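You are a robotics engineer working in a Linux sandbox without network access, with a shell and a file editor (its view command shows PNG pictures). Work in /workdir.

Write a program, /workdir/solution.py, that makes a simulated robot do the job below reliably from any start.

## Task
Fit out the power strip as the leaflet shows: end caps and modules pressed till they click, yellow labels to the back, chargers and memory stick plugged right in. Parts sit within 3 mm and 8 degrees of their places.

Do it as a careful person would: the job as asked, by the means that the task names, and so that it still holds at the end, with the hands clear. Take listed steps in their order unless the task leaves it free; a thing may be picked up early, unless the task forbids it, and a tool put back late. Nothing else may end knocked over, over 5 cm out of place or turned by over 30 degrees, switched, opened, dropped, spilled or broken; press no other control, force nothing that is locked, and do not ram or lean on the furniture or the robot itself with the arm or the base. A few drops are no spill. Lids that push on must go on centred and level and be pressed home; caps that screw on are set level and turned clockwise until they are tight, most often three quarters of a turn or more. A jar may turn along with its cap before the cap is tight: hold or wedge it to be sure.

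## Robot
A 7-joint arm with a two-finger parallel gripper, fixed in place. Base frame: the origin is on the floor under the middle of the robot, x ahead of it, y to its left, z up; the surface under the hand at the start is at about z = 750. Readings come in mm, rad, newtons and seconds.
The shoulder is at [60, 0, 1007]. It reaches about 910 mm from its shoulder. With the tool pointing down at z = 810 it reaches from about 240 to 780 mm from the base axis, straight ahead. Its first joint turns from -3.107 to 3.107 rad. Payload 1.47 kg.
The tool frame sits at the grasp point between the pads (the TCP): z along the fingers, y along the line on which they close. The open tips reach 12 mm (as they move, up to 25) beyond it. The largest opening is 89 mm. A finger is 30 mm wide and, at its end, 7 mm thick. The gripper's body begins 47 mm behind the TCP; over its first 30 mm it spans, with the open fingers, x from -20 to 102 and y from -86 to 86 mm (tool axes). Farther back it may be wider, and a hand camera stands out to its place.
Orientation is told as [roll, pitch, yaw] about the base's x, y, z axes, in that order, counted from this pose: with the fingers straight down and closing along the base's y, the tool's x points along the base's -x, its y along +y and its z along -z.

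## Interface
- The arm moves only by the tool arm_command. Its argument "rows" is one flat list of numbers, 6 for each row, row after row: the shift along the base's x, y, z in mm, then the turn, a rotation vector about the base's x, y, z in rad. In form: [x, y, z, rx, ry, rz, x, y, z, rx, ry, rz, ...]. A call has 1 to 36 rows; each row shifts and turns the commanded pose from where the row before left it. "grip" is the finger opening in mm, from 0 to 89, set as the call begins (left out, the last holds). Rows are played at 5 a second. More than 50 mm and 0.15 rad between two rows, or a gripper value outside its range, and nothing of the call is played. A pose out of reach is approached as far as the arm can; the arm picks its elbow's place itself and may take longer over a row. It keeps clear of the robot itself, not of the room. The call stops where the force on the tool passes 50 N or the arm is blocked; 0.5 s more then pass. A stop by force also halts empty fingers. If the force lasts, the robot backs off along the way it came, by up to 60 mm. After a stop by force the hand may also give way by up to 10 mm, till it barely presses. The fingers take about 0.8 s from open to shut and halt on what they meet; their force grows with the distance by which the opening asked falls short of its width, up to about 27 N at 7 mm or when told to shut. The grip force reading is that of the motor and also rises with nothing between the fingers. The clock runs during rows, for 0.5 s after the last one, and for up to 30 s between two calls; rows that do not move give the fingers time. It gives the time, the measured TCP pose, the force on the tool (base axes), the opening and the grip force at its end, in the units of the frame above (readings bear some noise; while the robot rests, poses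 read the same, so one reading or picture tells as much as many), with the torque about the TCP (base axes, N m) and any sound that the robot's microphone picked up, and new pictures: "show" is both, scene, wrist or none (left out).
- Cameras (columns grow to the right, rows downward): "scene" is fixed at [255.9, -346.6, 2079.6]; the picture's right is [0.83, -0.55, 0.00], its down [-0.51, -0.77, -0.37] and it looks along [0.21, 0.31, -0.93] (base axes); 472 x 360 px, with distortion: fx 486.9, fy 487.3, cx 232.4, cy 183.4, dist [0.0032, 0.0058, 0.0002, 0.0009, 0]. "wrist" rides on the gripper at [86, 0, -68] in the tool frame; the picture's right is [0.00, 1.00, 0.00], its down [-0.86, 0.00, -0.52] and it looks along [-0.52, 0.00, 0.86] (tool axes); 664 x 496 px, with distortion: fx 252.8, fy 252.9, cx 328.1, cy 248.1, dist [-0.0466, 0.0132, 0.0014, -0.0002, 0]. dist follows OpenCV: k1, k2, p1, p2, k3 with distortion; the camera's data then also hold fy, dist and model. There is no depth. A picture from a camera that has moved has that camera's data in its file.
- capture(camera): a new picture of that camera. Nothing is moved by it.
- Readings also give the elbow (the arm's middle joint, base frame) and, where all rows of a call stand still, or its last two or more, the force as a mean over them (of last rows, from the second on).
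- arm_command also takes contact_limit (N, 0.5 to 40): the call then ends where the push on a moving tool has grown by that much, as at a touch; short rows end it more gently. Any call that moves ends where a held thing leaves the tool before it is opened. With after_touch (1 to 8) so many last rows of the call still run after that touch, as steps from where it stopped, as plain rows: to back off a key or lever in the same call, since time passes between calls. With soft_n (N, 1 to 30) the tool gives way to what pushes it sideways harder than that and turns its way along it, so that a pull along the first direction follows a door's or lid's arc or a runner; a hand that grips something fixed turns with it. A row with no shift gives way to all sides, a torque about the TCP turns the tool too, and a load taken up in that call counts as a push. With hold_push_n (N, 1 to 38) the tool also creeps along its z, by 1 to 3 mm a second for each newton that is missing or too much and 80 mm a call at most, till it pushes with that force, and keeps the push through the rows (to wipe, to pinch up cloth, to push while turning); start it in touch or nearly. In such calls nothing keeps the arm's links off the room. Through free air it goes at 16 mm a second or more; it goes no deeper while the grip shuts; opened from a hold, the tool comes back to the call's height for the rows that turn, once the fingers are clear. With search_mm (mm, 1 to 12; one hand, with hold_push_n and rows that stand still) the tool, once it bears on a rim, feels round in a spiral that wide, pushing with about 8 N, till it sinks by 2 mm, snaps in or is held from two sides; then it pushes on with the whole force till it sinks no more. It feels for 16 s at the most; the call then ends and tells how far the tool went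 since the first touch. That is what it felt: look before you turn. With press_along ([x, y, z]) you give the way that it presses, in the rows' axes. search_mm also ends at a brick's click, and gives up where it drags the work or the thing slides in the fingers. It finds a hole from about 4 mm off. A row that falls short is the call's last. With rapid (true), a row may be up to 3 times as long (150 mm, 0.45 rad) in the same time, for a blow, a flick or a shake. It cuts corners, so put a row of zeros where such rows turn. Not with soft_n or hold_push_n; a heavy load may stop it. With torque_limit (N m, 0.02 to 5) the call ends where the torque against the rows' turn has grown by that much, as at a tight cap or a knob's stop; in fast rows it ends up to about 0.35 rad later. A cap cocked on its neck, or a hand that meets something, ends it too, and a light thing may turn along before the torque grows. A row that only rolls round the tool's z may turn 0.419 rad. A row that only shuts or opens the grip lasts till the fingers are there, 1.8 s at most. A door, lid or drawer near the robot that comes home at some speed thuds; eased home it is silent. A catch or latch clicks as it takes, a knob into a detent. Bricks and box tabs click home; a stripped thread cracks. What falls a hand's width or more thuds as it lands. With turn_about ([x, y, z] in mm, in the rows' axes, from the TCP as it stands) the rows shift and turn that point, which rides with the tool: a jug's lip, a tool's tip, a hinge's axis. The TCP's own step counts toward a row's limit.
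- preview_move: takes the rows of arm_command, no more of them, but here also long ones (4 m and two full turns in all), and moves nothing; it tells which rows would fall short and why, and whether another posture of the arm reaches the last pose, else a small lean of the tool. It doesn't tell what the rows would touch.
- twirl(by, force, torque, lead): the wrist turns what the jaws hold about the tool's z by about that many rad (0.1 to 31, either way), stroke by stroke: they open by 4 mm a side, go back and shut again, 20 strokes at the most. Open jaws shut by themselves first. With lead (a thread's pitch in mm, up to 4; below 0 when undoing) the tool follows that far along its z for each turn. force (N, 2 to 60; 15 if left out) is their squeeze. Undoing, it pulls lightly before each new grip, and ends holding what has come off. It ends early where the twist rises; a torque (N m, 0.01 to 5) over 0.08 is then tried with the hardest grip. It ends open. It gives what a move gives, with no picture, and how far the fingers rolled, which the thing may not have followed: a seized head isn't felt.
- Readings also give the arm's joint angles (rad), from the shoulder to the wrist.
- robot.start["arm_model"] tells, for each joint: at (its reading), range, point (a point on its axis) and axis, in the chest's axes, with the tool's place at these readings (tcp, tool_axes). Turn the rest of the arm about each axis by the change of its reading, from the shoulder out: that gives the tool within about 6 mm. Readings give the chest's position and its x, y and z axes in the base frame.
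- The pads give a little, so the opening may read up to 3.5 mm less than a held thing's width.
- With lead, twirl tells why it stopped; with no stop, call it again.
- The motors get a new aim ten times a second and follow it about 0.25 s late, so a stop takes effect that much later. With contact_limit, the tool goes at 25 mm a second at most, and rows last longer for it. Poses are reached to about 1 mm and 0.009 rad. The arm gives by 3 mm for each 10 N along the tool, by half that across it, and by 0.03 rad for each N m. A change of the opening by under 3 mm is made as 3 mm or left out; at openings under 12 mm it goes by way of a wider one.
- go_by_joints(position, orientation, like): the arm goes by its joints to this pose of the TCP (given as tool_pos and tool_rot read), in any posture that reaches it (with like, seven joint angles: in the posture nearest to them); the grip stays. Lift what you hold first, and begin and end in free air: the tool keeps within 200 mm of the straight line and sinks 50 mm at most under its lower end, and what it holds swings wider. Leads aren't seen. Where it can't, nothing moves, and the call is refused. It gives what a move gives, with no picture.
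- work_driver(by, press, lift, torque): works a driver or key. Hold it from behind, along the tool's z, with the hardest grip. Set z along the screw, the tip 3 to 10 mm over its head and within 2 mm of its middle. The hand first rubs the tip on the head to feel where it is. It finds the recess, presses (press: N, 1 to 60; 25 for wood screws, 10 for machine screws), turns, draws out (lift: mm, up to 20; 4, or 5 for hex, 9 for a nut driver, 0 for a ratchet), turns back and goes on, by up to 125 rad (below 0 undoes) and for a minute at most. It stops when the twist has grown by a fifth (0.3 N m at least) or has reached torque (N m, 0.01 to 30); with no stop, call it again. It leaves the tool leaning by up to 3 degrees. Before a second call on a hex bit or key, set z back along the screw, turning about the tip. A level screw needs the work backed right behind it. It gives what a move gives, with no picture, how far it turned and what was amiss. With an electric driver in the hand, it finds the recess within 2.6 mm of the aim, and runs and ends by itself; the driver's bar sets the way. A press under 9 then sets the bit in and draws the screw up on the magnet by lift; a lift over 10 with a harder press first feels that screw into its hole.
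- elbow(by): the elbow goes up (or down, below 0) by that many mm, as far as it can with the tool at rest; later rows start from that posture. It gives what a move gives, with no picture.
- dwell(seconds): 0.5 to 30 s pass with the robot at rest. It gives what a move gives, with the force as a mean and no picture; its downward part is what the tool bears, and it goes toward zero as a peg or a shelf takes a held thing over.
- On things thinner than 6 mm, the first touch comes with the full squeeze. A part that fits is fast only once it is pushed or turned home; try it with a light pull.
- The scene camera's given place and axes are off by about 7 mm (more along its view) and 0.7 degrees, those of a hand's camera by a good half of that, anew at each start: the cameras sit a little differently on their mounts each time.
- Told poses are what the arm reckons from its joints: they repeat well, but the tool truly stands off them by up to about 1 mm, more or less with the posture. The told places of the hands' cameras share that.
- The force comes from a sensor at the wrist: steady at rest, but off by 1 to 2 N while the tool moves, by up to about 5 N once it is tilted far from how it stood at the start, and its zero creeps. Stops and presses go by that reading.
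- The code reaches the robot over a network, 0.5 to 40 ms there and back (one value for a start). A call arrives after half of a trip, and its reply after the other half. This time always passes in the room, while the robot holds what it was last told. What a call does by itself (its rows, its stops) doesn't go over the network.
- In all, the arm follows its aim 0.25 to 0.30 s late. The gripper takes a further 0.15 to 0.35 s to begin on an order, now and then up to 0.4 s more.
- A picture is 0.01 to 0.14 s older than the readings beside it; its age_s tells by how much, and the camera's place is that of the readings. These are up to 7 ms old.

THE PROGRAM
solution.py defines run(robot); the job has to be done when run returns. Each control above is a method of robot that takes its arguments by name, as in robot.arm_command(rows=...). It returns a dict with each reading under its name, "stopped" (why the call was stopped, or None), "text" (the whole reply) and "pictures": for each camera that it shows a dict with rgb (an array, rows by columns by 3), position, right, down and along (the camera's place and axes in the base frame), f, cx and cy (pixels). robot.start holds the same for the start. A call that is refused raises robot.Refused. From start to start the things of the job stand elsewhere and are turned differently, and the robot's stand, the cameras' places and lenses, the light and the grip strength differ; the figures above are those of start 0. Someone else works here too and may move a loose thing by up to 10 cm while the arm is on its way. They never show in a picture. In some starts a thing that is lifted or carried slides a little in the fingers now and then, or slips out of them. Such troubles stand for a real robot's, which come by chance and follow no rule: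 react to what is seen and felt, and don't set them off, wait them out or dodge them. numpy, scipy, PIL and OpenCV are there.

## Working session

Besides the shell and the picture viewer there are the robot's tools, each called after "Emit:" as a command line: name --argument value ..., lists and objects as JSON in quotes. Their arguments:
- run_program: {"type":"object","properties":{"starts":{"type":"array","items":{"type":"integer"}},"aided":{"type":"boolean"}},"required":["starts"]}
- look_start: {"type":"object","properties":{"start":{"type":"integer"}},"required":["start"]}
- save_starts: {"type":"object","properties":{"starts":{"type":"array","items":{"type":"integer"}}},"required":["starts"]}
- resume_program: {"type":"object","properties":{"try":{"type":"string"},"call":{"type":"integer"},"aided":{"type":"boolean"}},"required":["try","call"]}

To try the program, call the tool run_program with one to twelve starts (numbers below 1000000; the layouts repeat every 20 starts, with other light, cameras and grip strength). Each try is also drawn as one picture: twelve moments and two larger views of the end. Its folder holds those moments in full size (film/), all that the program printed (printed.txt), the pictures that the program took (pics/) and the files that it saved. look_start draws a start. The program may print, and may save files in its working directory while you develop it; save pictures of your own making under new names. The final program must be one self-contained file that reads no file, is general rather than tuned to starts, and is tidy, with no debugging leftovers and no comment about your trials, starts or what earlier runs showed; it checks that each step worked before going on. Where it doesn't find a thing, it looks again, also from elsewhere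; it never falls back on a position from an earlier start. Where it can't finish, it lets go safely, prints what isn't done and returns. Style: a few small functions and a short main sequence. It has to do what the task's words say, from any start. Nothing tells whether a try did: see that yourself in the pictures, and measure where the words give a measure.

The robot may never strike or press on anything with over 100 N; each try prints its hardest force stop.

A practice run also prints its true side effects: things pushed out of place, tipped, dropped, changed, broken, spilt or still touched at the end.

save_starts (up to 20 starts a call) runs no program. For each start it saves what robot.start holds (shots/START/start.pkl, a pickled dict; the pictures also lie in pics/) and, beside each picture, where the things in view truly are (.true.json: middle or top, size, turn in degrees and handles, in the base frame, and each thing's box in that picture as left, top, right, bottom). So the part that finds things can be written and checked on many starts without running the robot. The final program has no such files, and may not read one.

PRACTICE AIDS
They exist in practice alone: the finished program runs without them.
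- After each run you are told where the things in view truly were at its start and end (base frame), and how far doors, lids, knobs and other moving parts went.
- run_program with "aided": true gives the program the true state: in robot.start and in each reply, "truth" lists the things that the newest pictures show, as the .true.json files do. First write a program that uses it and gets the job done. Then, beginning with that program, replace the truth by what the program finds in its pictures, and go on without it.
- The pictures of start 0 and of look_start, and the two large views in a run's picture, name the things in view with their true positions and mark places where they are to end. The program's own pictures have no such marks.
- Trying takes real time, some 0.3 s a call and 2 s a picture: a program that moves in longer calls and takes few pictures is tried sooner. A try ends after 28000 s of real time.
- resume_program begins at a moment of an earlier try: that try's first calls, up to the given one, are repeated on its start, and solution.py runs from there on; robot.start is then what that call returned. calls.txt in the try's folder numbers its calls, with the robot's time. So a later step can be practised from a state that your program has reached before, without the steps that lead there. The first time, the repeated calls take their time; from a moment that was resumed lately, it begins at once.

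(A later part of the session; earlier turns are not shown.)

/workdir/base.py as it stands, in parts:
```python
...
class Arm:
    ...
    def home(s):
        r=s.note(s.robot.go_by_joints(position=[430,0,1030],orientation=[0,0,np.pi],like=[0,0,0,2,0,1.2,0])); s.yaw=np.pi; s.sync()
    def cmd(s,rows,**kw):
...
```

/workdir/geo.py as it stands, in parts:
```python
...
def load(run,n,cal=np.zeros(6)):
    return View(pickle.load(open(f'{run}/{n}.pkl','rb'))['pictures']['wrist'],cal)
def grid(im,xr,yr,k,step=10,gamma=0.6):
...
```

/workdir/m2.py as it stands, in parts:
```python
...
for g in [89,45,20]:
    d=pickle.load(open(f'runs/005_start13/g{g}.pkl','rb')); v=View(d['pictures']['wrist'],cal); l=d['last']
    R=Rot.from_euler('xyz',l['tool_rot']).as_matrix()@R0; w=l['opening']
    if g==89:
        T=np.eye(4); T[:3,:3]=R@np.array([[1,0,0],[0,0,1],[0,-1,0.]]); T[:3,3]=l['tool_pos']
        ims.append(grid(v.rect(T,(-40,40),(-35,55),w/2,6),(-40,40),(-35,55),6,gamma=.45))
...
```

View /workdir/v/t1.png

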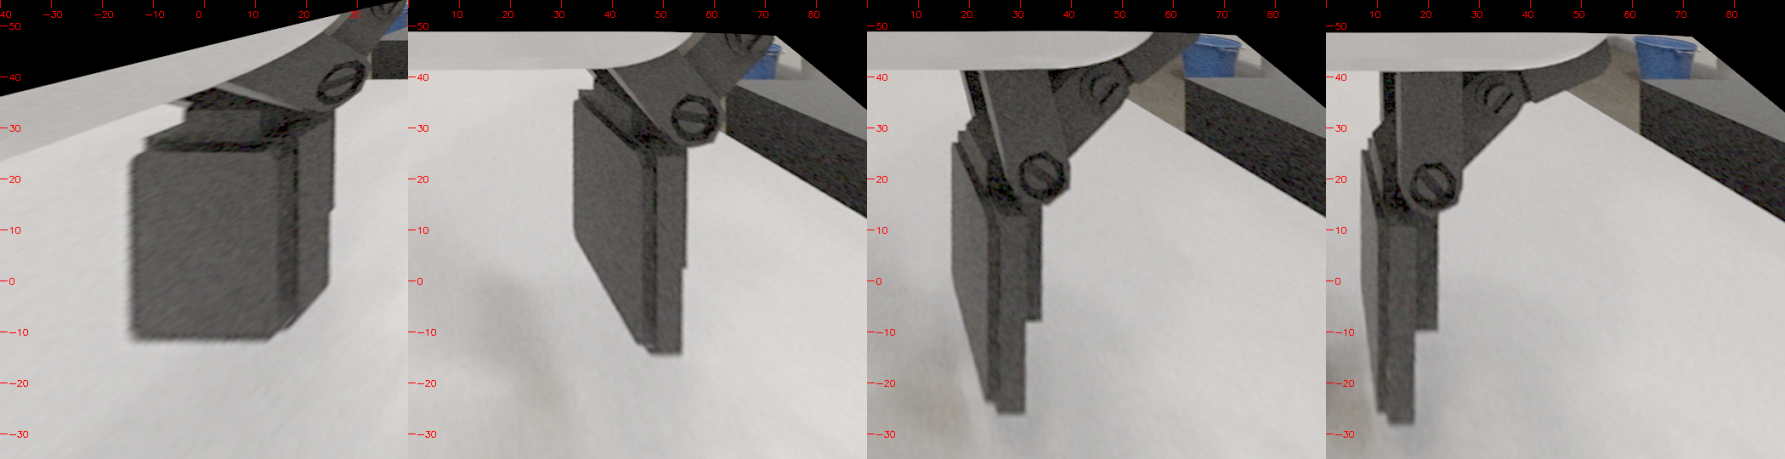

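```bash
mkdir -p /workdir/src; cd /workdir/src; cat > a_head.py <<'E'
"""Fit out the desk power strip as its leaflet shows.

Every thing is found by fitting its solid model to pictures of the wrist
camera. Each part is picked, measured in the hand, pressed home till it
clicks and checked by sight. Lengths are in mm, angles in rad, forces in N;
poses are 4 x 4 matrices.
"""
from dataclasses import dataclass
from functools import cached_property
from itertools import combinations, product

import cv2
import numpy as np
from scipy.spatial import ConvexHull
from scipy.spatial.transform import Rotation

PI = np.pi
X, Y, Z = np.eye(3)


class Trouble(Exception):
    """A step did not work out."""


# ---------------------------------------------------------------- poses

def shift(offset):
    pose = np.eye(4)
    pose[:3, 3] = offset
    return pose


def turn(rotation_vector):
    pose = np.eye(4)
    pose[:3, :3] = Rotation.from_rotvec(rotation_vector).as_matrix()
    return pose


def inverse(pose):
    return np.linalg.inv(pose)


def place(pose, points):
    return np.asarray(points) @ pose[:3, :3].T + pose[:3, 3]


def rotation_of(pose):
    return Rotation.from_matrix(pose[:3, :3]).as_rotvec()


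def nudged(pose, step, pivot):
    """The pose shifted by step[:3] and turned by step[3:] about a point."""
    return shift(pivot + step[:3]) @ turn(step[3:]) @ shift(-pivot) @ pose


def unit(vectors):
    return vectors / np.maximum(np.linalg.norm(vectors, axis=-1, keepdims=True), 1e-9)


E
cat > b_shapes.py <<'E'
# ---------------------------------------------------------------- solid models

class Solid:
    """A convex piece of one colour."""

    def __init__(self, corners, colour):
        self.corners, self.colour = np.array(corners, float), colour

    @cached_property
    def planes(self):
        return np.unique(ConvexHull(self.corners).equations.round(4) + 0.0, axis=0)

    def moved(self, pose):
        return Solid(place(pose, self.corners), self.colour)

    def depth(self, points):
        """How far each point lies behind each face."""
        return -(points @ self.planes[:, :3].T + self.planes[:, 3])

    def hides(self, points, eye):
        depth = self.depth(points) - 0.05
        rate = (eye - points) @ self.planes[:, :3].T
        crossing = depth / np.where(abs(rate) < 1e-9, 1e-9, rate)
        enter = np.where(rate <= -1e-9, crossing, 0).max(1)
        return np.maximum(enter, 0) < np.where(rate > -1e-9, crossing, 1).min(1)

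    def edge_samples(self, spacing):
        """Rows of a point, the edge's direction and the normals of its two faces."""
        touching = abs(self.depth(self.corners)) < 0.05
        for i, j in combinations(range(len(self.planes)), 2):
            ends = self.corners[touching[:, i] & touching[:, j]]
            length = np.linalg.norm(ends[-1] - ends[0]) if len(ends) > 1 else 0
            if length > 3:
                for share in np.linspace(0, 1, max(1, int(length / spacing)) + 2)[1:-1]:
                    yield (ends[0] + share * (ends[-1] - ends[0]), (ends[-1] - ends[0]) / length,
                           self.planes[i, :3], self.planes[j, :3])

    def face_samples(self, spacing):
        for plane in self.planes:
            corners = self.corners[abs(self.corners @ plane[:3] + plane[3]) < 0.05]
            axes = np.linalg.svd(corners - corners.mean(0))[2][:2]
            steps = spacing * np.arange(-20, 21)
            grid = corners.mean(0) + np.array(list(product(steps, steps))) @ axes
            yield from grid[(self.depth(grid) < 1.5).sum(1) == 1]


def block(xs, ys, zs, colour):
    return Solid(list(product(xs, ys, zs)), colour)


def rounded(half_x, half_y, radius, zs, colour):
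    """An upright block with round corners."""
    return Solid([(sx * (half_x - radius + radius * np.cos(a)), sy * (half_y - radius + radius * np.sin(a)), z)
                  for sx, sy, a, z in product((-1, 1), (-1, 1), np.linspace(0, PI / 2, 4), zs)], colour)


def mark(xs, ys, z, colour):
    """A patch of colour on a top face."""
    return block(xs, ys, (z - 0.5, z + 0.15), colour)


class Shape:
    """Solids that move as one, with samples along their edges and on their faces."""

    SIGHTS = unit(np.array([d for d in product(range(-2, 3), repeat=3) if max(map(abs, d)) == 2], float))

    def __init__(self, solids, spacing=3.0):
        self.solids = solids
        self.corners = np.vstack([s.corners for s in solids])
        self.middle = (self.corners.min(0) + self.corners.max(0)) / 2
        edges = np.array([row for s in solids for row in s.edge_samples(spacing)])
        self.points, self.directions, self.sides = edges[:, 0], edges[:, 1], edges[:, 2:]
        faces = [(p, COLOURS.index(s.colour)) for s in solids for p in s.face_samples(1.7 * spacing)]
        self.spots, self.colours = (np.array(column) for column in zip(*faces))

    def unhidden(self, points, eye):
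        return ~np.any([s.hides(points, eye) for s in self.solids], axis=0)

    def edges_seen(self, eye):
        """Sharp edges in sight, and blunt ones where they make the outline."""
        facing = np.einsum('nij,nj->ni', self.sides, eye - self.points) > 0
        sharp = (self.sides[:, 0] * self.sides[:, 1]).sum(1) < 0.3
        return self.unhidden(self.points, eye) & (sharp | (facing[:, 0] != facing[:, 1]))

    @cached_property
    def sight_tables(self):
        """Which edge and face samples show from each of the SIGHTS."""
        eyes = self.middle + 300 * self.SIGHTS
        return (np.array([self.edges_seen(eye) for eye in eyes]),
                np.array([self.unhidden(self.spots, eye) for eye in eyes]))


COLOURS = ['dark', 'light', 'grey', 'yellow', 'orange', 'red', 'green', 'blue', 'purple']


def module_shape(width, colour, marks=()):
    half, foot = width / 2 - 0.1, width / 2 - 2.5
    stem = [(sx * (foot - inset), sy * (20 - inset), z)
            for sx, sy, (inset, z) in product((-1, 1), (-1, 1), ((1.7, 0), (0, 2), (0, 28)))]
    return Shape([block((-half, half), (-22.4, 22.4), (27.2, 38.8), colour), Solid(stem, 'dark'),
                  mark((1.8 - half, half - 1.8), (14.2, 21.1), 38.8, 'yellow'), *marks])


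def charger_shape(colour, marks=()):
    return Shape([rounded(17.8, 9.9, 6.5, (19.3, 68.7), colour), *marks])


DIVIDERS = (-114.95, -69.35, -23.7, 21.95, 45.15, 68.4, 91.65, 114.9)
BAYS = [(left + right) / 2 for left, right in zip(DIVIDERS, DIVIDERS[1:])]
STRIP = ([block((-154.8, 154.8), (-42.3, 42.3), (0, 5), 'dark')]
         + [block((-116.2, 116.2), (20.3 * s, 28.7 * s), (5, 41.9), 'light') for s in (-1, 1)]
         + [block((126 * s, 135.4 * s), (-19.6, 19.6), (5, 38), 'light') for s in (-1, 1)]
         + [block((x - 2.28, x + 2.28), (-20.3, 20.3), (5, 40.9), 'dark') for x in DIVIDERS]
         + [block((x - 6, x + 6), (-12, 12), (5, 13), 'yellow') for x in BAYS])
CAP = Shape([rounded(12.8, 28.7, 2.5, (0, 44.6), 'dark')])
STICK = Shape([rounded(4.4, 8.9, 1.5, (12.2, 54.7), 'blue')])


@dataclass(eq=False)
class Part:
    name: str
    shape: Shape
    along: float        # its place along the strip
    seat: float         # height of its lowest point over the table when home
    mouth: float        # the same when it just begins to enter
    pose: np.ndarray = None


def leaflet():
    """The parts in the leaflet's order."""
    def module(name, bay, width, colour, *marks):
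        return Part(name, module_shape(width, colour, marks), BAYS[bay], 14, 42)

    return [Part('left end cap', CAP, -130.7, 8, 38),
            Part('right end cap', CAP, 130.7, 8, 38),
            module('switch module', 0, 45, 'grey', mark((-10, 10), (-15, 10), 39.2, 'red')),
            module('white socket module', 1, 45, 'light'),
            module('orange socket module', 2, 45, 'orange'),
            module('usb module', 3, 22.5, 'blue', mark((-2.7, 2.7), (-6.3, 6.3), 38.8, 'dark')),
            module('network module', 4, 22.5, 'green'),
            module('video module', 5, 22.5, 'purple'),
            module('blank module', 6, 22.5, 'dark'),
            Part('white charger', charger_shape('light', [mark((-4.4, 4.4), (-1.6, 1.6), 68.7, 'dark')]),
                 BAYS[1], 34, 53),
            Part('black charger', charger_shape('dark'), BAYS[2], 34, 53),
            Part('memory stick', STICK, BAYS[3], 41, 53)]


E
cat > c_see.py <<'E'
# ---------------------------------------------------------------- seeing

DOWNWARD = turn(PI * Y)


def tool_pose(reading):
    rotation = Rotation.from_euler('xyz', reading['tool_rot']).as_rotvec()
    return shift(reading['tool_pos']) @ turn(rotation) @ DOWNWARD


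def tip_reach(opening):
    """How far the fingertips stand out beyond the TCP."""
    return np.interp(opening, (0, 9, 30, 45, 58, 70, 89), (24.7, 25.4, 25.2, 23.8, 21.9, 18.8, 12.5))


def finger_blocks(opening):
    """Boxes round the fingers and their links, in the tool frame."""
    tip, pad = tip_reach(opening), opening / 2
    return [block((-wide, wide), (side * pad, side * (pad + thick)), (tip - back, tip - front), 'dark')
            for side in (-1, 1)
            for wide, thick, front, back in ((15, 7, 0, 14), (15, 13, 14, 38), (18, 20, 36, 50), (18, 45, 48, 70))]


class View:
    """An undistorted wrist picture, white balanced on the table, and its camera."""

    def __init__(self, picture, reading, mount):
        self.lens = np.array([[picture['f'], 0, picture['cx']], [0, picture['fy'], picture['cy']], [0, 0, 1]])
        axes = np.array([picture['right'], picture['down'], picture['along']]).T
        self.told = shift(picture['position']) @ turn(Rotation.from_matrix(axes).as_rotvec())
        self.tool, self.mount = tool_pose(reading), mount
        rgb = cv2.undistort(picture['rgb'].astype(np.float32), self.lens, np.array(picture['dist']))
        self.free = self.clear_of_hand(rgb.shape[:2], reading['opening'])
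        pixels = rgb[self.free][::7]
        level = pixels.sum(1)
        table = (level >= np.percentile(level, 60)) & (level <= np.percentile(level, 85))
        self.image = cv2.GaussianBlur(rgb / np.median(pixels[table], axis=0), (0, 0), 0.7)

    def clear_of_hand(self, size, opening):
        hand = np.zeros(size, np.uint8)
        for finger in finger_blocks(opening):
            outline = self.project(place(self.tool, finger.corners)).round().astype(np.int32)
            cv2.fillConvexPoly(hand, cv2.convexHull(outline), 1)
        hand[int(self.project(place(self.tool, [18, 0, -38]))[1]):] = 1
        hand[[0, -1]] = hand[:, [0, -1]] = 1
        return cv2.dilate(hand, np.ones((9, 9), np.uint8)) == 0

    def camera(self, mount=None):
        mount = self.mount if mount is None else mount
        return self.told @ shift(mount[:3]) @ turn(mount[3:])

    def project(self, points, mount=None):
        rays = place(inverse(self.camera(mount)), points) @ self.lens.T
        return rays[..., :2] / np.maximum(rays[..., 2:], 1)

    def pixel(self, uv):
        """Index of the nearest pixel."""
        rows, columns = self.free.shape
        return (np.clip(uv[..., 1] + 0.5, 0, rows - 1).astype(int),
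                np.clip(uv[..., 0] + 0.5, 0, columns - 1).astype(int))

    def edge_offsets(self, uv, normals, reach):
        """Distance along each normal to the likeliest edge, and that edge's contrast."""
        across = np.arange(-reach - 1, reach + 1.1, 0.5)
        grid = (uv[:, None, None] + across[:, None, None] * normals[:, None, None]
                + np.arange(-2, 3)[:, None] * (normals[:, ::-1] * [1, -1])[:, None, None])
        samples = cv2.remap(self.image, grid.reshape(len(uv), -1, 2).astype(np.float32), None, cv2.INTER_CUBIC)
        profile = samples.reshape(len(uv), len(across), -1, 3).mean(2)
        slope = np.linalg.norm(profile[:, 2:] - profile[:, :-2], axis=2)
        before, at, after, across = slope[:, :-2], slope[:, 1:-1], slope[:, 2:], across[2:-2]
        merit = (at >= before) * (at > after) * np.minimum(at, 0.12) * np.exp(-2 * (across / reach) ** 2)
        best = np.arange(len(uv)), merit.argmax(1)
        fine = (before - after)[best] / np.minimum((before - 2 * at + after)[best], -1e-9) / 4
        return across[best[1]] + np.clip(fine, -0.3, 0.3), np.where(merit[best] > 0, at[best], 0)


def edge_matches(shape, pose, view, reach, masked):
    """Model edge points in sight, their normals in the picture, and where and how strong the edges are."""
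    seen = shape.edges_seen(place(inverse(pose), view.camera()[:3, 3]))
    points = shape.points[seen]
    uv = view.project(place(pose, points))
    along = view.project(place(pose, points + shape.directions[seen])) - uv
    keep = np.linalg.norm(along, axis=1) > 0.25 * np.linalg.norm(along, axis=1).max()
    if masked:
        keep &= view.free[view.pixel(uv)]
    if not keep.any():
        return None
    normals = unit(along[keep])[:, ::-1] * [1, -1]
    offsets, contrast = view.edge_offsets(uv[keep], normals, reach)
    return points[keep], normals, uv[keep] + offsets[:, None] * normals, contrast


def fit(shape, pose, views, leeway, reaches=(6, 4, 3, 2), masked=True, calibrate=False):
    """The pose that lays the model's edges on those in the pictures.

    leeway holds, as columns, the likely errors of the given pose (shift and turn). With calibrate,
    the error of the camera's mount is fitted too and written into the views' shared array.
    """
    pivot, mount, count = place(pose, shape.middle), views[0].mount, leeway.shape[1]
    state = np.r_[np.zeros(count), mount / MOUNT_LEEWAY if calibrate else []]

    def unpack(values):
        return (nudged(pose, leeway @ values[:count], pivot),
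                values[count:] * MOUNT_LEEWAY if calibrate else mount)

    def misses(values):
        guess, error = unpack(values)
        return np.concatenate([((view.project(place(guess, points), error) - found) * normals).sum(1)
                               for view, (points, normals, found, _) in matches])

    for reach in reaches:
        matches = [(view, edge_matches(shape, unpack(state)[0], view, reach, masked)) for view in views]
        matches = [match for match in matches if match[1]]
        if not matches:
            break
        trust = np.clip(np.concatenate([match[3] for _, match in matches]) / 0.1, 0, 1) ** 2
        slopes = np.array([misses(state + 0.01 * e) - misses(state - 0.01 * e) for e in np.eye(len(state))]) / 0.02
        for _ in range(4):
            miss = misses(state)
            weighted = slopes * trust / (1 + (miss / (0.2 * reach)) ** 2)
            state -= np.linalg.solve(weighted @ slopes.T + np.eye(len(state)), weighted @ miss + state)
        mount[:] = unpack(state)[1]
    return unpack(state)[0]


MOUNT_LEEWAY = np.array([3, 3, 3, 0.007, 0.007, 0.007])
STANDING = np.diag([10, 10, 2, 0.01, 0.01, 0.2])


E
cd ..; cat > dev.py <<'E'
import numpy as np, pickle, glob, os, cv2, sys, time
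np.set_printoptions(suppress=True,precision=2,linewidth=170)
src=''.join(open(f).read() for f in sorted(glob.glob('/workdir/src/[a-y]_*.py')))
exec(compile(src,'src','exec'))
STARTS=[20,21,22,24,25,28,29,31,32,35,36,38]
def raw(run,n): return pickle.load(open(f'{run}/{n}.pkl','rb'))
def mkview(run,n,mount):
    d=raw(run,n); v=View(d['pictures']['wrist'],d['last'],mount); v.truth=d.get('truth'); v.name=n; return v
def tpose(t):
    """pose from truth; lying ones assume roll about local y"""
    H=t['size'][2]; T=shift(t['centre'])@turn(Z*np.radians(t['yaw']))
    if t['tilt']>45: T=T@turn(Y*np.radians(t['tilt']))
    return T@shift([0,0,-H/2])
def yaw(T): return np.degrees(np.arctan2(-T[0,1],T[1,1]))
def crop(v,shape,T,size=300,pad=14,masked=False):
    uv=v.project(place(T,shape.corners)); c=(uv.min(0)+uv.max(0))/2; r=(uv.max(0)-uv.min(0)).max()/2+pad; s=size/2/r
    M=np.array([[s,0,size/2-s*c[0]],[0,s,size/2-s*c[1]]])
    im=cv2.warpAffine((np.clip(v.image*.8,0,1)**.6*255).astype(np.uint8)[:,:,::-1].copy(),M,(size,size),flags=cv2.INTER_CUBIC)
    m=edge_matches(shape,T,v,2,masked)
    if m:
        for a in v.project(place(T,m[0])): cv2.circle(im,tuple((a*s+M[:,2]).round().astype(int).tolist()),1,(0,0,255),-1)
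    return im
def sheet(ims,out,cols=5):
    ims=list(ims)
    while len(ims)%cols: ims.append(ims[0]*0)
    cv2.imwrite(out,np.vstack([np.hstack(ims[i:i+cols]) for i in range(0,len(ims),cols)]))
E
cat > t_cal.py <<'E'
from dev import *
S=Shape(STRIP,5); print(len(S.points),len(S.spots)); out={}
for s in STARTS:
    run=f'runs/007_start{s}'; m=np.zeros(6); V=[mkview(run,f'c{i}',m) for i in range(5)]
    t=[t for t in V[0].truth if t['name']=='power strip'][0]; T0=tpose(t); t0=time.time()
    T=fit(S,T0,V,np.diag([10,10,5,1e-4,1e-4,.2]),(10,8,6,4,3,2,2),calibrate=True)
    each=[(fit(S,T,[v],np.diag([10,10,5,1e-4,1e-4,.2]),(2,2))-T)[:3,3] for v in V]
    print(s,(T-T0)[:3,3],round(yaw(T)-yaw(T0),2),'mount',m*[1,1,1,57.3,57.3,57.3],'spread',np.std(each,axis=0),round(time.time()-t0,1)); out[s]=m
pickle.dump(out,open('mounts.pkl','wb'))
E
python3 t_cal.py
```

```text
1564 1760
20 [ 0.    0.05 -0.65] 1.04 mount [-3.05 -0.59  3.48  0.11  0.29 -0.25] spread [0.11 0.25 1.29] 0.4
21 [ 0.12 -0.36  0.94] -0.49 mount [-0.75  0.16 12.58 -0.01  0.03  0.72] spread [0.1  0.07 0.16] 0.4
22 [ 0.28 -0.09  0.38] 0.13 mount [ 0.6   3.26  4.67 -0.03  0.4  -0.1 ] spread [0.09 0.1  0.1 ] 0.4
24 [ 0.   -0.23  0.48] 0.61 mount [-1.97  0.06 -9.32 -0.1  -0.32 -0.27] spread [0.09 0.07 0.16] 0.4
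25 [-0.41 -0.14  1.4 ] -0.79 mount [ 6.45  0.62  3.63  0.05 -1.47  0.36] spread [0.38 0.14 0.9 ] 0.4
28 [-0.17  0.06  0.68] 0.06 mount [ 1.33 -4.22 -2.13  0.12  0.27 -0.7 ] spread [0.07 0.06 0.16] 0.4
29 [-0.45 -0.26  0.14] -0.31 mount [ 3.68  1.4  -4.83 -0.14  0.06  0.16] spread [0.08 0.05 0.23] 0.4
31 [-0.75  0.14  1.46] -0.09 mount [-2.78  2.08 -0.03  0.16 -0.18 -0.36] spread [0.17 0.13 0.16] 0.4
32 [-0.26  0.18  0.72] 0.02 mount [-0.12 -2.76  5.99 -0.19 -0.03  0.05] spread [0.05 0.09 0.08] 0.4
35 [-0.44 -1.59  5.96] 2.08 mount [10.47  1.19 -7.11  0.15 -2.21 -1.92] spread [0.42 0.4  0.91] 0.4
36 [ 0.36 -0.53  1.37] 0.14 mount [ 2.33 -1.82 -0.12  0.03 -0.01 -0.01] spread [0.08 0.1  0.07] 0.4
38 [-0.31 -0.56  1.15] -0.37 mount [ 1.71  4.44 -0.26  0.04 -0.26  0.26] spread [0.03 0.01 0.08] 0.4
```

```bash
cd /workdir; ls; wc src/*; cat src/a_head.py src/b_shapes.py
```

```text
base.py
cal13.npy
dev.py
geo.py
lst.py
m2.py
m_parts.py
m_strip.py
mounts.pkl
pics
runs
shots
show.py
solution.py
src
start0
t_cal.py
v
   59   182  1440 src/a_head.py
  148   840  6777 src/b_shapes.py
  129   746  6439 src/c_see.py
  336  1768 14656 total
"""Fit out the desk power strip as its leaflet shows.

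Every thing is found by fitting its solid model to pictures of the wrist
camera. Each part is picked, measured in the hand, pressed home till it
clicks and checked by sight. Lengths are in mm, angles in rad, forces in N;
poses are 4 x 4 matrices.
"""
from dataclasses import dataclass
from functools import cached_property
from itertools import combinations, product

import cv2
import numpy as np
from scipy.spatial import ConvexHull
from scipy.spatial.transform import Rotation

PI = np.pi
X, Y, Z = np.eye(3)


class Trouble(Exception):
    """A step did not work out."""


# ---------------------------------------------------------------- poses

def shift(offset):
    pose = np.eye(4)
    pose[:3, 3] = offset
    return pose


def turn(rotation_vector):
    pose = np.eye(4)
    pose[:3, :3] = Rotation.from_rotvec(rotation_vector).as_matrix()
    return pose


def inverse(pose):
    return np.linalg.inv(pose)


def place(pose, points):
    return np.asarray(points) @ pose[:3, :3].T + pose[:3, 3]


def rotation_of(pose):
    return Rotation.from_matrix(pose[:3, :3]).as_rotvec()


def nudged(pose, step, pivot):
    """The pose shifted by step[:3] and turned by step[3:] about a point."""
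    return shift(pivot + step[:3]) @ turn(step[3:]) @ shift(-pivot) @ pose


def unit(vectors):
    return vectors / np.maximum(np.linalg.norm(vectors, axis=-1, keepdims=True), 1e-9)


# ---------------------------------------------------------------- solid models

class Solid:
    """A convex piece of one colour."""

    def __init__(self, corners, colour):
        self.corners, self.colour = np.array(corners, float), colour

    @cached_property
    def planes(self):
        return np.unique(ConvexHull(self.corners).equations.round(4) + 0.0, axis=0)

    def moved(self, pose):
        return Solid(place(pose, self.corners), self.colour)

    def depth(self, points):
        """How far each point lies behind each face."""
        return -(points @ self.planes[:, :3].T + self.planes[:, 3])

    def hides(self, points, eye):
        depth = self.depth(points) - 0.05
        rate = (eye - points) @ self.planes[:, :3].T
        crossing = depth / np.where(abs(rate) < 1e-9, 1e-9, rate)
        enter = np.where(rate <= -1e-9, crossing, 0).max(1)
        return np.maximum(enter, 0) < np.where(rate > -1e-9, crossing, 1).min(1)

    def edge_samples(self, spacing):
        """Rows of a point, the edge's direction and the normals of its two faces."""
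        touching = abs(self.depth(self.corners)) < 0.05
        for i, j in combinations(range(len(self.planes)), 2):
            ends = self.corners[touching[:, i] & touching[:, j]]
            length = np.linalg.norm(ends[-1] - ends[0]) if len(ends) > 1 else 0
            if length > 3:
                for share in np.linspace(0, 1, max(1, int(length / spacing)) + 2)[1:-1]:
                    yield (ends[0] + share * (ends[-1] - ends[0]), (ends[-1] - ends[0]) / length,
                           self.planes[i, :3], self.planes[j, :3])

    def face_samples(self, spacing):
        for plane in self.planes:
            corners = self.corners[abs(self.corners @ plane[:3] + plane[3]) < 0.05]
            axes = np.linalg.svd(corners - corners.mean(0))[2][:2]
            steps = spacing * np.arange(-20, 21)
            grid = corners.mean(0) + np.array(list(product(steps, steps))) @ axes
            yield from grid[(self.depth(grid) < 1.5).sum(1) == 1]


def block(xs, ys, zs, colour):
    return Solid(list(product(xs, ys, zs)), colour)


def rounded(half_x, half_y, radius, zs, colour):
    """An upright block with round corners."""
    return Solid([(sx * (half_x - radius + radius * np.cos(a)), sy * (half_y - radius + radius * np.sin(a)), z)
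                  for sx, sy, a, z in product((-1, 1), (-1, 1), np.linspace(0, PI / 2, 4), zs)], colour)


def mark(xs, ys, z, colour):
    """A patch of colour on a top face."""
    return block(xs, ys, (z - 0.5, z + 0.15), colour)


class Shape:
    """Solids that move as one, with samples along their edges and on their faces."""

    SIGHTS = unit(np.array([d for d in product(range(-2, 3), repeat=3) if max(map(abs, d)) == 2], float))

    def __init__(self, solids, spacing=3.0):
        self.solids = solids
        self.corners = np.vstack([s.corners for s in solids])
        self.middle = (self.corners.min(0) + self.corners.max(0)) / 2
        edges = np.array([row for s in solids for row in s.edge_samples(spacing)])
        self.points, self.directions, self.sides = edges[:, 0], edges[:, 1], edges[:, 2:]
        faces = [(p, COLOURS.index(s.colour)) for s in solids for p in s.face_samples(1.7 * spacing)]
        self.spots, self.colours = (np.array(column) for column in zip(*faces))

    def unhidden(self, points, eye):
        return ~np.any([s.hides(points, eye) for s in self.solids], axis=0)

    def edges_seen(self, eye):
        """Sharp edges in sight, and blunt ones where they make the outline."""
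        facing = np.einsum('nij,nj->ni', self.sides, eye - self.points) > 0
        sharp = (self.sides[:, 0] * self.sides[:, 1]).sum(1) < 0.3
        return self.unhidden(self.points, eye) & (sharp | (facing[:, 0] != facing[:, 1]))

    @cached_property
    def sight_tables(self):
        """Which edge and face samples show from each of the SIGHTS."""
        eyes = self.middle + 300 * self.SIGHTS
        return (np.array([self.edges_seen(eye) for eye in eyes]),
                np.array([self.unhidden(self.spots, eye) for eye in eyes]))


COLOURS = ['dark', 'light', 'grey', 'yellow', 'orange', 'red', 'green', 'blue', 'purple']


def module_shape(width, colour, marks=()):
    half, foot = width / 2 - 0.1, width / 2 - 2.5
    stem = [(sx * (foot - inset), sy * (20 - inset), z)
            for sx, sy, (inset, z) in product((-1, 1), (-1, 1), ((1.7, 0), (0, 2), (0, 28)))]
    return Shape([block((-half, half), (-22.4, 22.4), (27.2, 38.8), colour), Solid(stem, 'dark'),
                  mark((1.8 - half, half - 1.8), (14.2, 21.1), 38.8, 'yellow'), *marks])


def charger_shape(colour, marks=()):
    return Shape([rounded(17.8, 9.9, 6.5, (19.3, 68.7), colour), *marks])


DIVIDERS = (-114.95, -69.35, -23.7, 21.95, 45.15, 68.4, 91.65, 114.9)
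BAYS = [(left + right) / 2 for left, right in zip(DIVIDERS, DIVIDERS[1:])]
STRIP = ([block((-154.8, 154.8), (-42.3, 42.3), (0, 5), 'dark')]
         + [block((-116.2, 116.2), (20.3 * s, 28.7 * s), (5, 41.9), 'light') for s in (-1, 1)]
         + [block((126 * s, 135.4 * s), (-19.6, 19.6), (5, 38), 'light') for s in (-1, 1)]
         + [block((x - 2.28, x + 2.28), (-20.3, 20.3), (5, 40.9), 'dark') for x in DIVIDERS]
         + [block((x - 6, x + 6), (-12, 12), (5, 13), 'yellow') for x in BAYS])
CAP = Shape([rounded(12.8, 28.7, 2.5, (0, 44.6), 'dark')])
STICK = Shape([rounded(4.4, 8.9, 1.5, (12.2, 54.7), 'blue')])


@dataclass(eq=False)
class Part:
    name: str
    shape: Shape
    along: float        # its place along the strip
    seat: float         # height of its lowest point over the table when home
    mouth: float        # the same when it just begins to enter
    pose: np.ndarray = None


def leaflet():
    """The parts in the leaflet's order."""
    def module(name, bay, width, colour, *marks):
        return Part(name, module_shape(width, colour, marks), BAYS[bay], 14, 42)

    return [Part('left end cap', CAP, -130.7, 8, 38),
            Part('right end cap', CAP, 130.7, 8, 38),
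            module('switch module', 0, 45, 'grey', mark((-10, 10), (-15, 10), 39.2, 'red')),
            module('white socket module', 1, 45, 'light'),
            module('orange socket module', 2, 45, 'orange'),
            module('usb module', 3, 22.5, 'blue', mark((-2.7, 2.7), (-6.3, 6.3), 38.8, 'dark')),
            module('network module', 4, 22.5, 'green'),
            module('video module', 5, 22.5, 'purple'),
            module('blank module', 6, 22.5, 'dark'),
            Part('white charger', charger_shape('light', [mark((-4.4, 4.4), (-1.6, 1.6), 68.7, 'dark')]),
                 BAYS[1], 34, 53),
            Part('black charger', charger_shape('dark'), BAYS[2], 34, 53),
            Part('memory stick', STICK, BAYS[3], 41, 53)]
```

```bash
cd /workdir; cat src/c_see.py dev.py t_cal.py base.py
```

```text
# ---------------------------------------------------------------- seeing

DOWNWARD = turn(PI * Y)


def tool_pose(reading):
    rotation = Rotation.from_euler('xyz', reading['tool_rot']).as_rotvec()
    return shift(reading['tool_pos']) @ turn(rotation) @ DOWNWARD


def tip_reach(opening):
    """How far the fingertips stand out beyond the TCP."""
    return np.interp(opening, (0, 9, 30, 45, 58, 70, 89), (24.7, 25.4, 25.2, 23.8, 21.9, 18.8, 12.5))


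def finger_blocks(opening):
    """Boxes round the fingers and their links, in the tool frame."""
    tip, pad = tip_reach(opening), opening / 2
    return [block((-wide, wide), (side * pad, side * (pad + thick)), (tip - back, tip - front), 'dark')
            for side in (-1, 1)
            for wide, thick, front, back in ((15, 7, 0, 14), (15, 13, 14, 38), (18, 20, 36, 50), (18, 45, 48, 70))]


class View:
    """An undistorted wrist picture, white balanced on the table, and its camera."""

    def __init__(self, picture, reading, mount):
        self.lens = np.array([[picture['f'], 0, picture['cx']], [0, picture['fy'], picture['cy']], [0, 0, 1]])
        axes = np.array([picture['right'], picture['down'], picture['along']]).T
        self.told = shift(picture['position']) @ turn(Rotation.from_matrix(axes).as_rotvec())
        self.tool, self.mount = tool_pose(reading), mount
        rgb = cv2.undistort(picture['rgb'].astype(np.float32), self.lens, np.array(picture['dist']))
        self.free = self.clear_of_hand(rgb.shape[:2], reading['opening'])
        pixels = rgb[self.free][::7]
        level = pixels.sum(1)
        table = (level >= np.percentile(level, 60)) & (level <= np.percentile(level, 85))
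        self.image = cv2.GaussianBlur(rgb / np.median(pixels[table], axis=0), (0, 0), 0.7)

    def clear_of_hand(self, size, opening):
        hand = np.zeros(size, np.uint8)
        for finger in finger_blocks(opening):
            outline = self.project(place(self.tool, finger.corners)).round().astype(np.int32)
            cv2.fillConvexPoly(hand, cv2.convexHull(outline), 1)
        hand[int(self.project(place(self.tool, [18, 0, -38]))[1]):] = 1
        hand[[0, -1]] = hand[:, [0, -1]] = 1
        return cv2.dilate(hand, np.ones((9, 9), np.uint8)) == 0

    def camera(self, mount=None):
        mount = self.mount if mount is None else mount
        return self.told @ shift(mount[:3]) @ turn(mount[3:])

    def project(self, points, mount=None):
        rays = place(inverse(self.camera(mount)), points) @ self.lens.T
        return rays[..., :2] / np.maximum(rays[..., 2:], 1)

    def pixel(self, uv):
        """Index of the nearest pixel."""
        rows, columns = self.free.shape
        return (np.clip(uv[..., 1] + 0.5, 0, rows - 1).astype(int),
                np.clip(uv[..., 0] + 0.5, 0, columns - 1).astype(int))

    def edge_offsets(self, uv, normals, reach):
        """Distance along each normal to the likeliest edge, and that edge's contrast."""
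        across = np.arange(-reach - 1, reach + 1.1, 0.5)
        grid = (uv[:, None, None] + across[:, None, None] * normals[:, None, None]
                + np.arange(-2, 3)[:, None] * (normals[:, ::-1] * [1, -1])[:, None, None])
        samples = cv2.remap(self.image, grid.reshape(len(uv), -1, 2).astype(np.float32), None, cv2.INTER_CUBIC)
        profile = samples.reshape(len(uv), len(across), -1, 3).mean(2)
        slope = np.linalg.norm(profile[:, 2:] - profile[:, :-2], axis=2)
        before, at, after, across = slope[:, :-2], slope[:, 1:-1], slope[:, 2:], across[2:-2]
        merit = (at >= before) * (at > after) * np.minimum(at, 0.12) * np.exp(-2 * (across / reach) ** 2)
        best = np.arange(len(uv)), merit.argmax(1)
        fine = (before - after)[best] / np.minimum((before - 2 * at + after)[best], -1e-9) / 4
        return across[best[1]] + np.clip(fine, -0.3, 0.3), np.where(merit[best] > 0, at[best], 0)


def edge_matches(shape, pose, view, reach, masked):
    """Model edge points in sight, their normals in the picture, and where and how strong the edges are."""
    seen = shape.edges_seen(place(inverse(pose), view.camera()[:3, 3]))
    points = shape.points[seen]
    uv = view.project(place(pose, points))
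    along = view.project(place(pose, points + shape.directions[seen])) - uv
    keep = np.linalg.norm(along, axis=1) > 0.25 * np.linalg.norm(along, axis=1).max()
    if masked:
        keep &= view.free[view.pixel(uv)]
    if not keep.any():
        return None
    normals = unit(along[keep])[:, ::-1] * [1, -1]
    offsets, contrast = view.edge_offsets(uv[keep], normals, reach)
    return points[keep], normals, uv[keep] + offsets[:, None] * normals, contrast


def fit(shape, pose, views, leeway, reaches=(6, 4, 3, 2), masked=True, calibrate=False):
    """The pose that lays the model's edges on those in the pictures.

    leeway holds, as columns, the likely errors of the given pose (shift and turn). With calibrate,
    the error of the camera's mount is fitted too and written into the views' shared array.
    """
    pivot, mount, count = place(pose, shape.middle), views[0].mount, leeway.shape[1]
    state = np.r_[np.zeros(count), mount / MOUNT_LEEWAY if calibrate else []]

    def unpack(values):
        return (nudged(pose, leeway @ values[:count], pivot),
                values[count:] * MOUNT_LEEWAY if calibrate else mount)

    def misses(values):
        guess, error = unpack(values)
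        return np.concatenate([((view.project(place(guess, points), error) - found) * normals).sum(1)
                               for view, (points, normals, found, _) in matches])

    for reach in reaches:
        matches = [(view, edge_matches(shape, unpack(state)[0], view, reach, masked)) for view in views]
        matches = [match for match in matches if match[1]]
        if not matches:
            break
        trust = np.clip(np.concatenate([match[3] for _, match in matches]) / 0.1, 0, 1) ** 2
        slopes = np.array([misses(state + 0.01 * e) - misses(state - 0.01 * e) for e in np.eye(len(state))]) / 0.02
        for _ in range(4):
            miss = misses(state)
            weighted = slopes * trust / (1 + (miss / (0.2 * reach)) ** 2)
            state -= np.linalg.solve(weighted @ slopes.T + np.eye(len(state)), weighted @ miss + state)
        mount[:] = unpack(state)[1]
    return unpack(state)[0]


MOUNT_LEEWAY = np.array([3, 3, 3, 0.007, 0.007, 0.007])
STANDING = np.diag([10, 10, 2, 0.01, 0.01, 0.2])


import numpy as np, pickle, glob, os, cv2, sys, time
np.set_printoptions(suppress=True,precision=2,linewidth=170)
src=''.join(open(f).read() for f in sorted(glob.glob('/workdir/src/[a-y]_*.py')))
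exec(compile(src,'src','exec'))
STARTS=[20,21,22,24,25,28,29,31,32,35,36,38]
def raw(run,n): return pickle.load(open(f'{run}/{n}.pkl','rb'))
def mkview(run,n,mount):
    d=raw(run,n); v=View(d['pictures']['wrist'],d['last'],mount); v.truth=d.get('truth'); v.name=n; return v
def tpose(t):
    """pose from truth; lying ones assume roll about local y"""
    H=t['size'][2]; T=shift(t['centre'])@turn(Z*np.radians(t['yaw']))
    if t['tilt']>45: T=T@turn(Y*np.radians(t['tilt']))
    return T@shift([0,0,-H/2])
def yaw(T): return np.degrees(np.arctan2(-T[0,1],T[1,1]))
def crop(v,shape,T,size=300,pad=14,masked=False):
    uv=v.project(place(T,shape.corners)); c=(uv.min(0)+uv.max(0))/2; r=(uv.max(0)-uv.min(0)).max()/2+pad; s=size/2/r
    M=np.array([[s,0,size/2-s*c[0]],[0,s,size/2-s*c[1]]])
    im=cv2.warpAffine((np.clip(v.image*.8,0,1)**.6*255).astype(np.uint8)[:,:,::-1].copy(),M,(size,size),flags=cv2.INTER_CUBIC)
    m=edge_matches(shape,T,v,2,masked)
    if m:
        for a in v.project(place(T,m[0])): cv2.circle(im,tuple((a*s+M[:,2]).round().astype(int).tolist()),1,(0,0,255),-1)
    return im
def sheet(ims,out,cols=5):
    ims=list(ims)
    while len(ims)%cols: ims.append(ims[0]*0)
    cv2.imwrite(out,np.vstack([np.hstack(ims[i:i+cols]) for i in range(0,len(ims),cols)]))
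from dev import *
S=Shape(STRIP,5); print(len(S.points),len(S.spots)); out={}
for s in STARTS:
    run=f'runs/007_start{s}'; m=np.zeros(6); V=[mkview(run,f'c{i}',m) for i in range(5)]
    t=[t for t in V[0].truth if t['name']=='power strip'][0]; T0=tpose(t); t0=time.time()
    T=fit(S,T0,V,np.diag([10,10,5,1e-4,1e-4,.2]),(10,8,6,4,3,2,2),calibrate=True)
    each=[(fit(S,T,[v],np.diag([10,10,5,1e-4,1e-4,.2]),(2,2))-T)[:3,3] for v in V]
    print(s,(T-T0)[:3,3],round(yaw(T)-yaw(T0),2),'mount',m*[1,1,1,57.3,57.3,57.3],'spread',np.std(each,axis=0),round(time.time()-t0,1)); out[s]=m
pickle.dump(out,open('mounts.pkl','wb'))
import numpy as np, cv2, pickle
from scipy.spatial.transform import Rotation as Rot
np.set_printoptions(suppress=True,precision=2,linewidth=160)
R0 = np.diag([-1.0, 1.0, -1.0]); P=np.pi
CAM=np.array([86,0,-68.])
def rpy(r=0,p=0,y=0): return Rot.from_euler('xyz',[r,p,y]).as_matrix()@R0
class Arm:
    def __init__(s,robot):
        s.robot=robot; s.note(robot.start); s.sync(); s.yaw=robot.start['tool_rot'][2]%(2*np.pi)
    def sync(s): s.cp,s.cR=s.p.copy(),s.R.copy()
    def note(s,r):
        s.r=r; s.p=np.array(r['tool_pos'],float); s.R=rpy(*r['tool_rot']); s.f=np.array(r['wrist_force']); return r
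    def home(s):
        r=s.note(s.robot.go_by_joints(position=[430,0,1030],orientation=[0,0,np.pi],like=[0,0,0,2,0,1.2,0])); s.yaw=np.pi; s.sync()
    def cmd(s,rows,**kw):
        r=s.note(s.robot.arm_command(rows=[float(x) for x in np.ravel(rows)],**kw))
        c0=s.cp.copy()
        for q in np.reshape(rows,(-1,6)): s.cp=s.cp+q[:3]; s.cR=Rot.from_rotvec(q[3:]).as_matrix()@s.cR
        if r['stopped'] and 'changed by as much' in r['stopped']:
            d=s.cp-c0; d/=np.linalg.norm(d); s.cp=c0+d*((s.p-c0)@d)
        elif r['stopped'] or 'hold_push_n' in kw: s.sync()
        return r
    def say(s,tag=''):
        r=s.r; extra=[l for l in r['text'].split('\n') if l.split(':')[0] not in ('time_s','tool_pos','tool_rot','wrist_force','moment','opening','grip_force','joint angles','elbow','chest position','chest axes') and not l.startswith('joints allow')]
        print(tag,'p',s.p,'e',s.p-s.cp,'F',s.f,'op',r['opening'],r['grip_force'],[e[:110] for e in extra if not e.startswith('mean')] or '')
    def go(s,p,yaw=None,pitch=0,step=45,v=False,**kw):
        yaw=s.yaw if yaw is None else yaw
        p=np.array(p,float); R=rpy(0,pitch,yaw)
        dy=yaw-s.yaw
        w=Rot.from_matrix(Rot.from_rotvec([0,0,-dy]).as_matrix()@R@s.cR.T).as_rotvec()
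        d=p-s.cp
        n=max(1,int(np.ceil(max(np.linalg.norm(d)/step,np.hypot(dy,np.linalg.norm(w))/0.14))))
        Rs=[Rot.from_rotvec([0,0,dy*i/n])*Rot.from_rotvec(w*i/n) for i in range(n+1)]
        rows=[np.r_[d/n,(Rs[i+1]*Rs[i].inv()).as_rotvec()] for i in range(n)]+[np.zeros(6)]
        r=s.cmd(rows,**kw); s.yaw=yaw
        if v or r['stopped']: s.say('go')
        return r
    def dz(s,d,**kw): return s.go(s.cp+[0,0,d],**kw)
    def grip(s,g): s.cmd([[0]*6]*3,grip=g); s.say(f'grip {g}')
    def snap(s,name):
        r=dict(s.robot.capture(camera='wrist')); r['last']={k:v for k,v in s.r.items() if k not in('pictures','truth')}
        pickle.dump(r,open(name+'.pkl','wb'))
        return r
    def view(s,cam,yaw,pitch,name):
        s.go(np.array(cam)-rpy(0,pitch,yaw)@CAM,yaw,pitch); return s.snap(name)

def tip(w): return np.interp(w,[0,9,20,30,45,58,70,89],[24.7,25.4,25.4,25.2,23.8,21.9,18.8,12.5])
```

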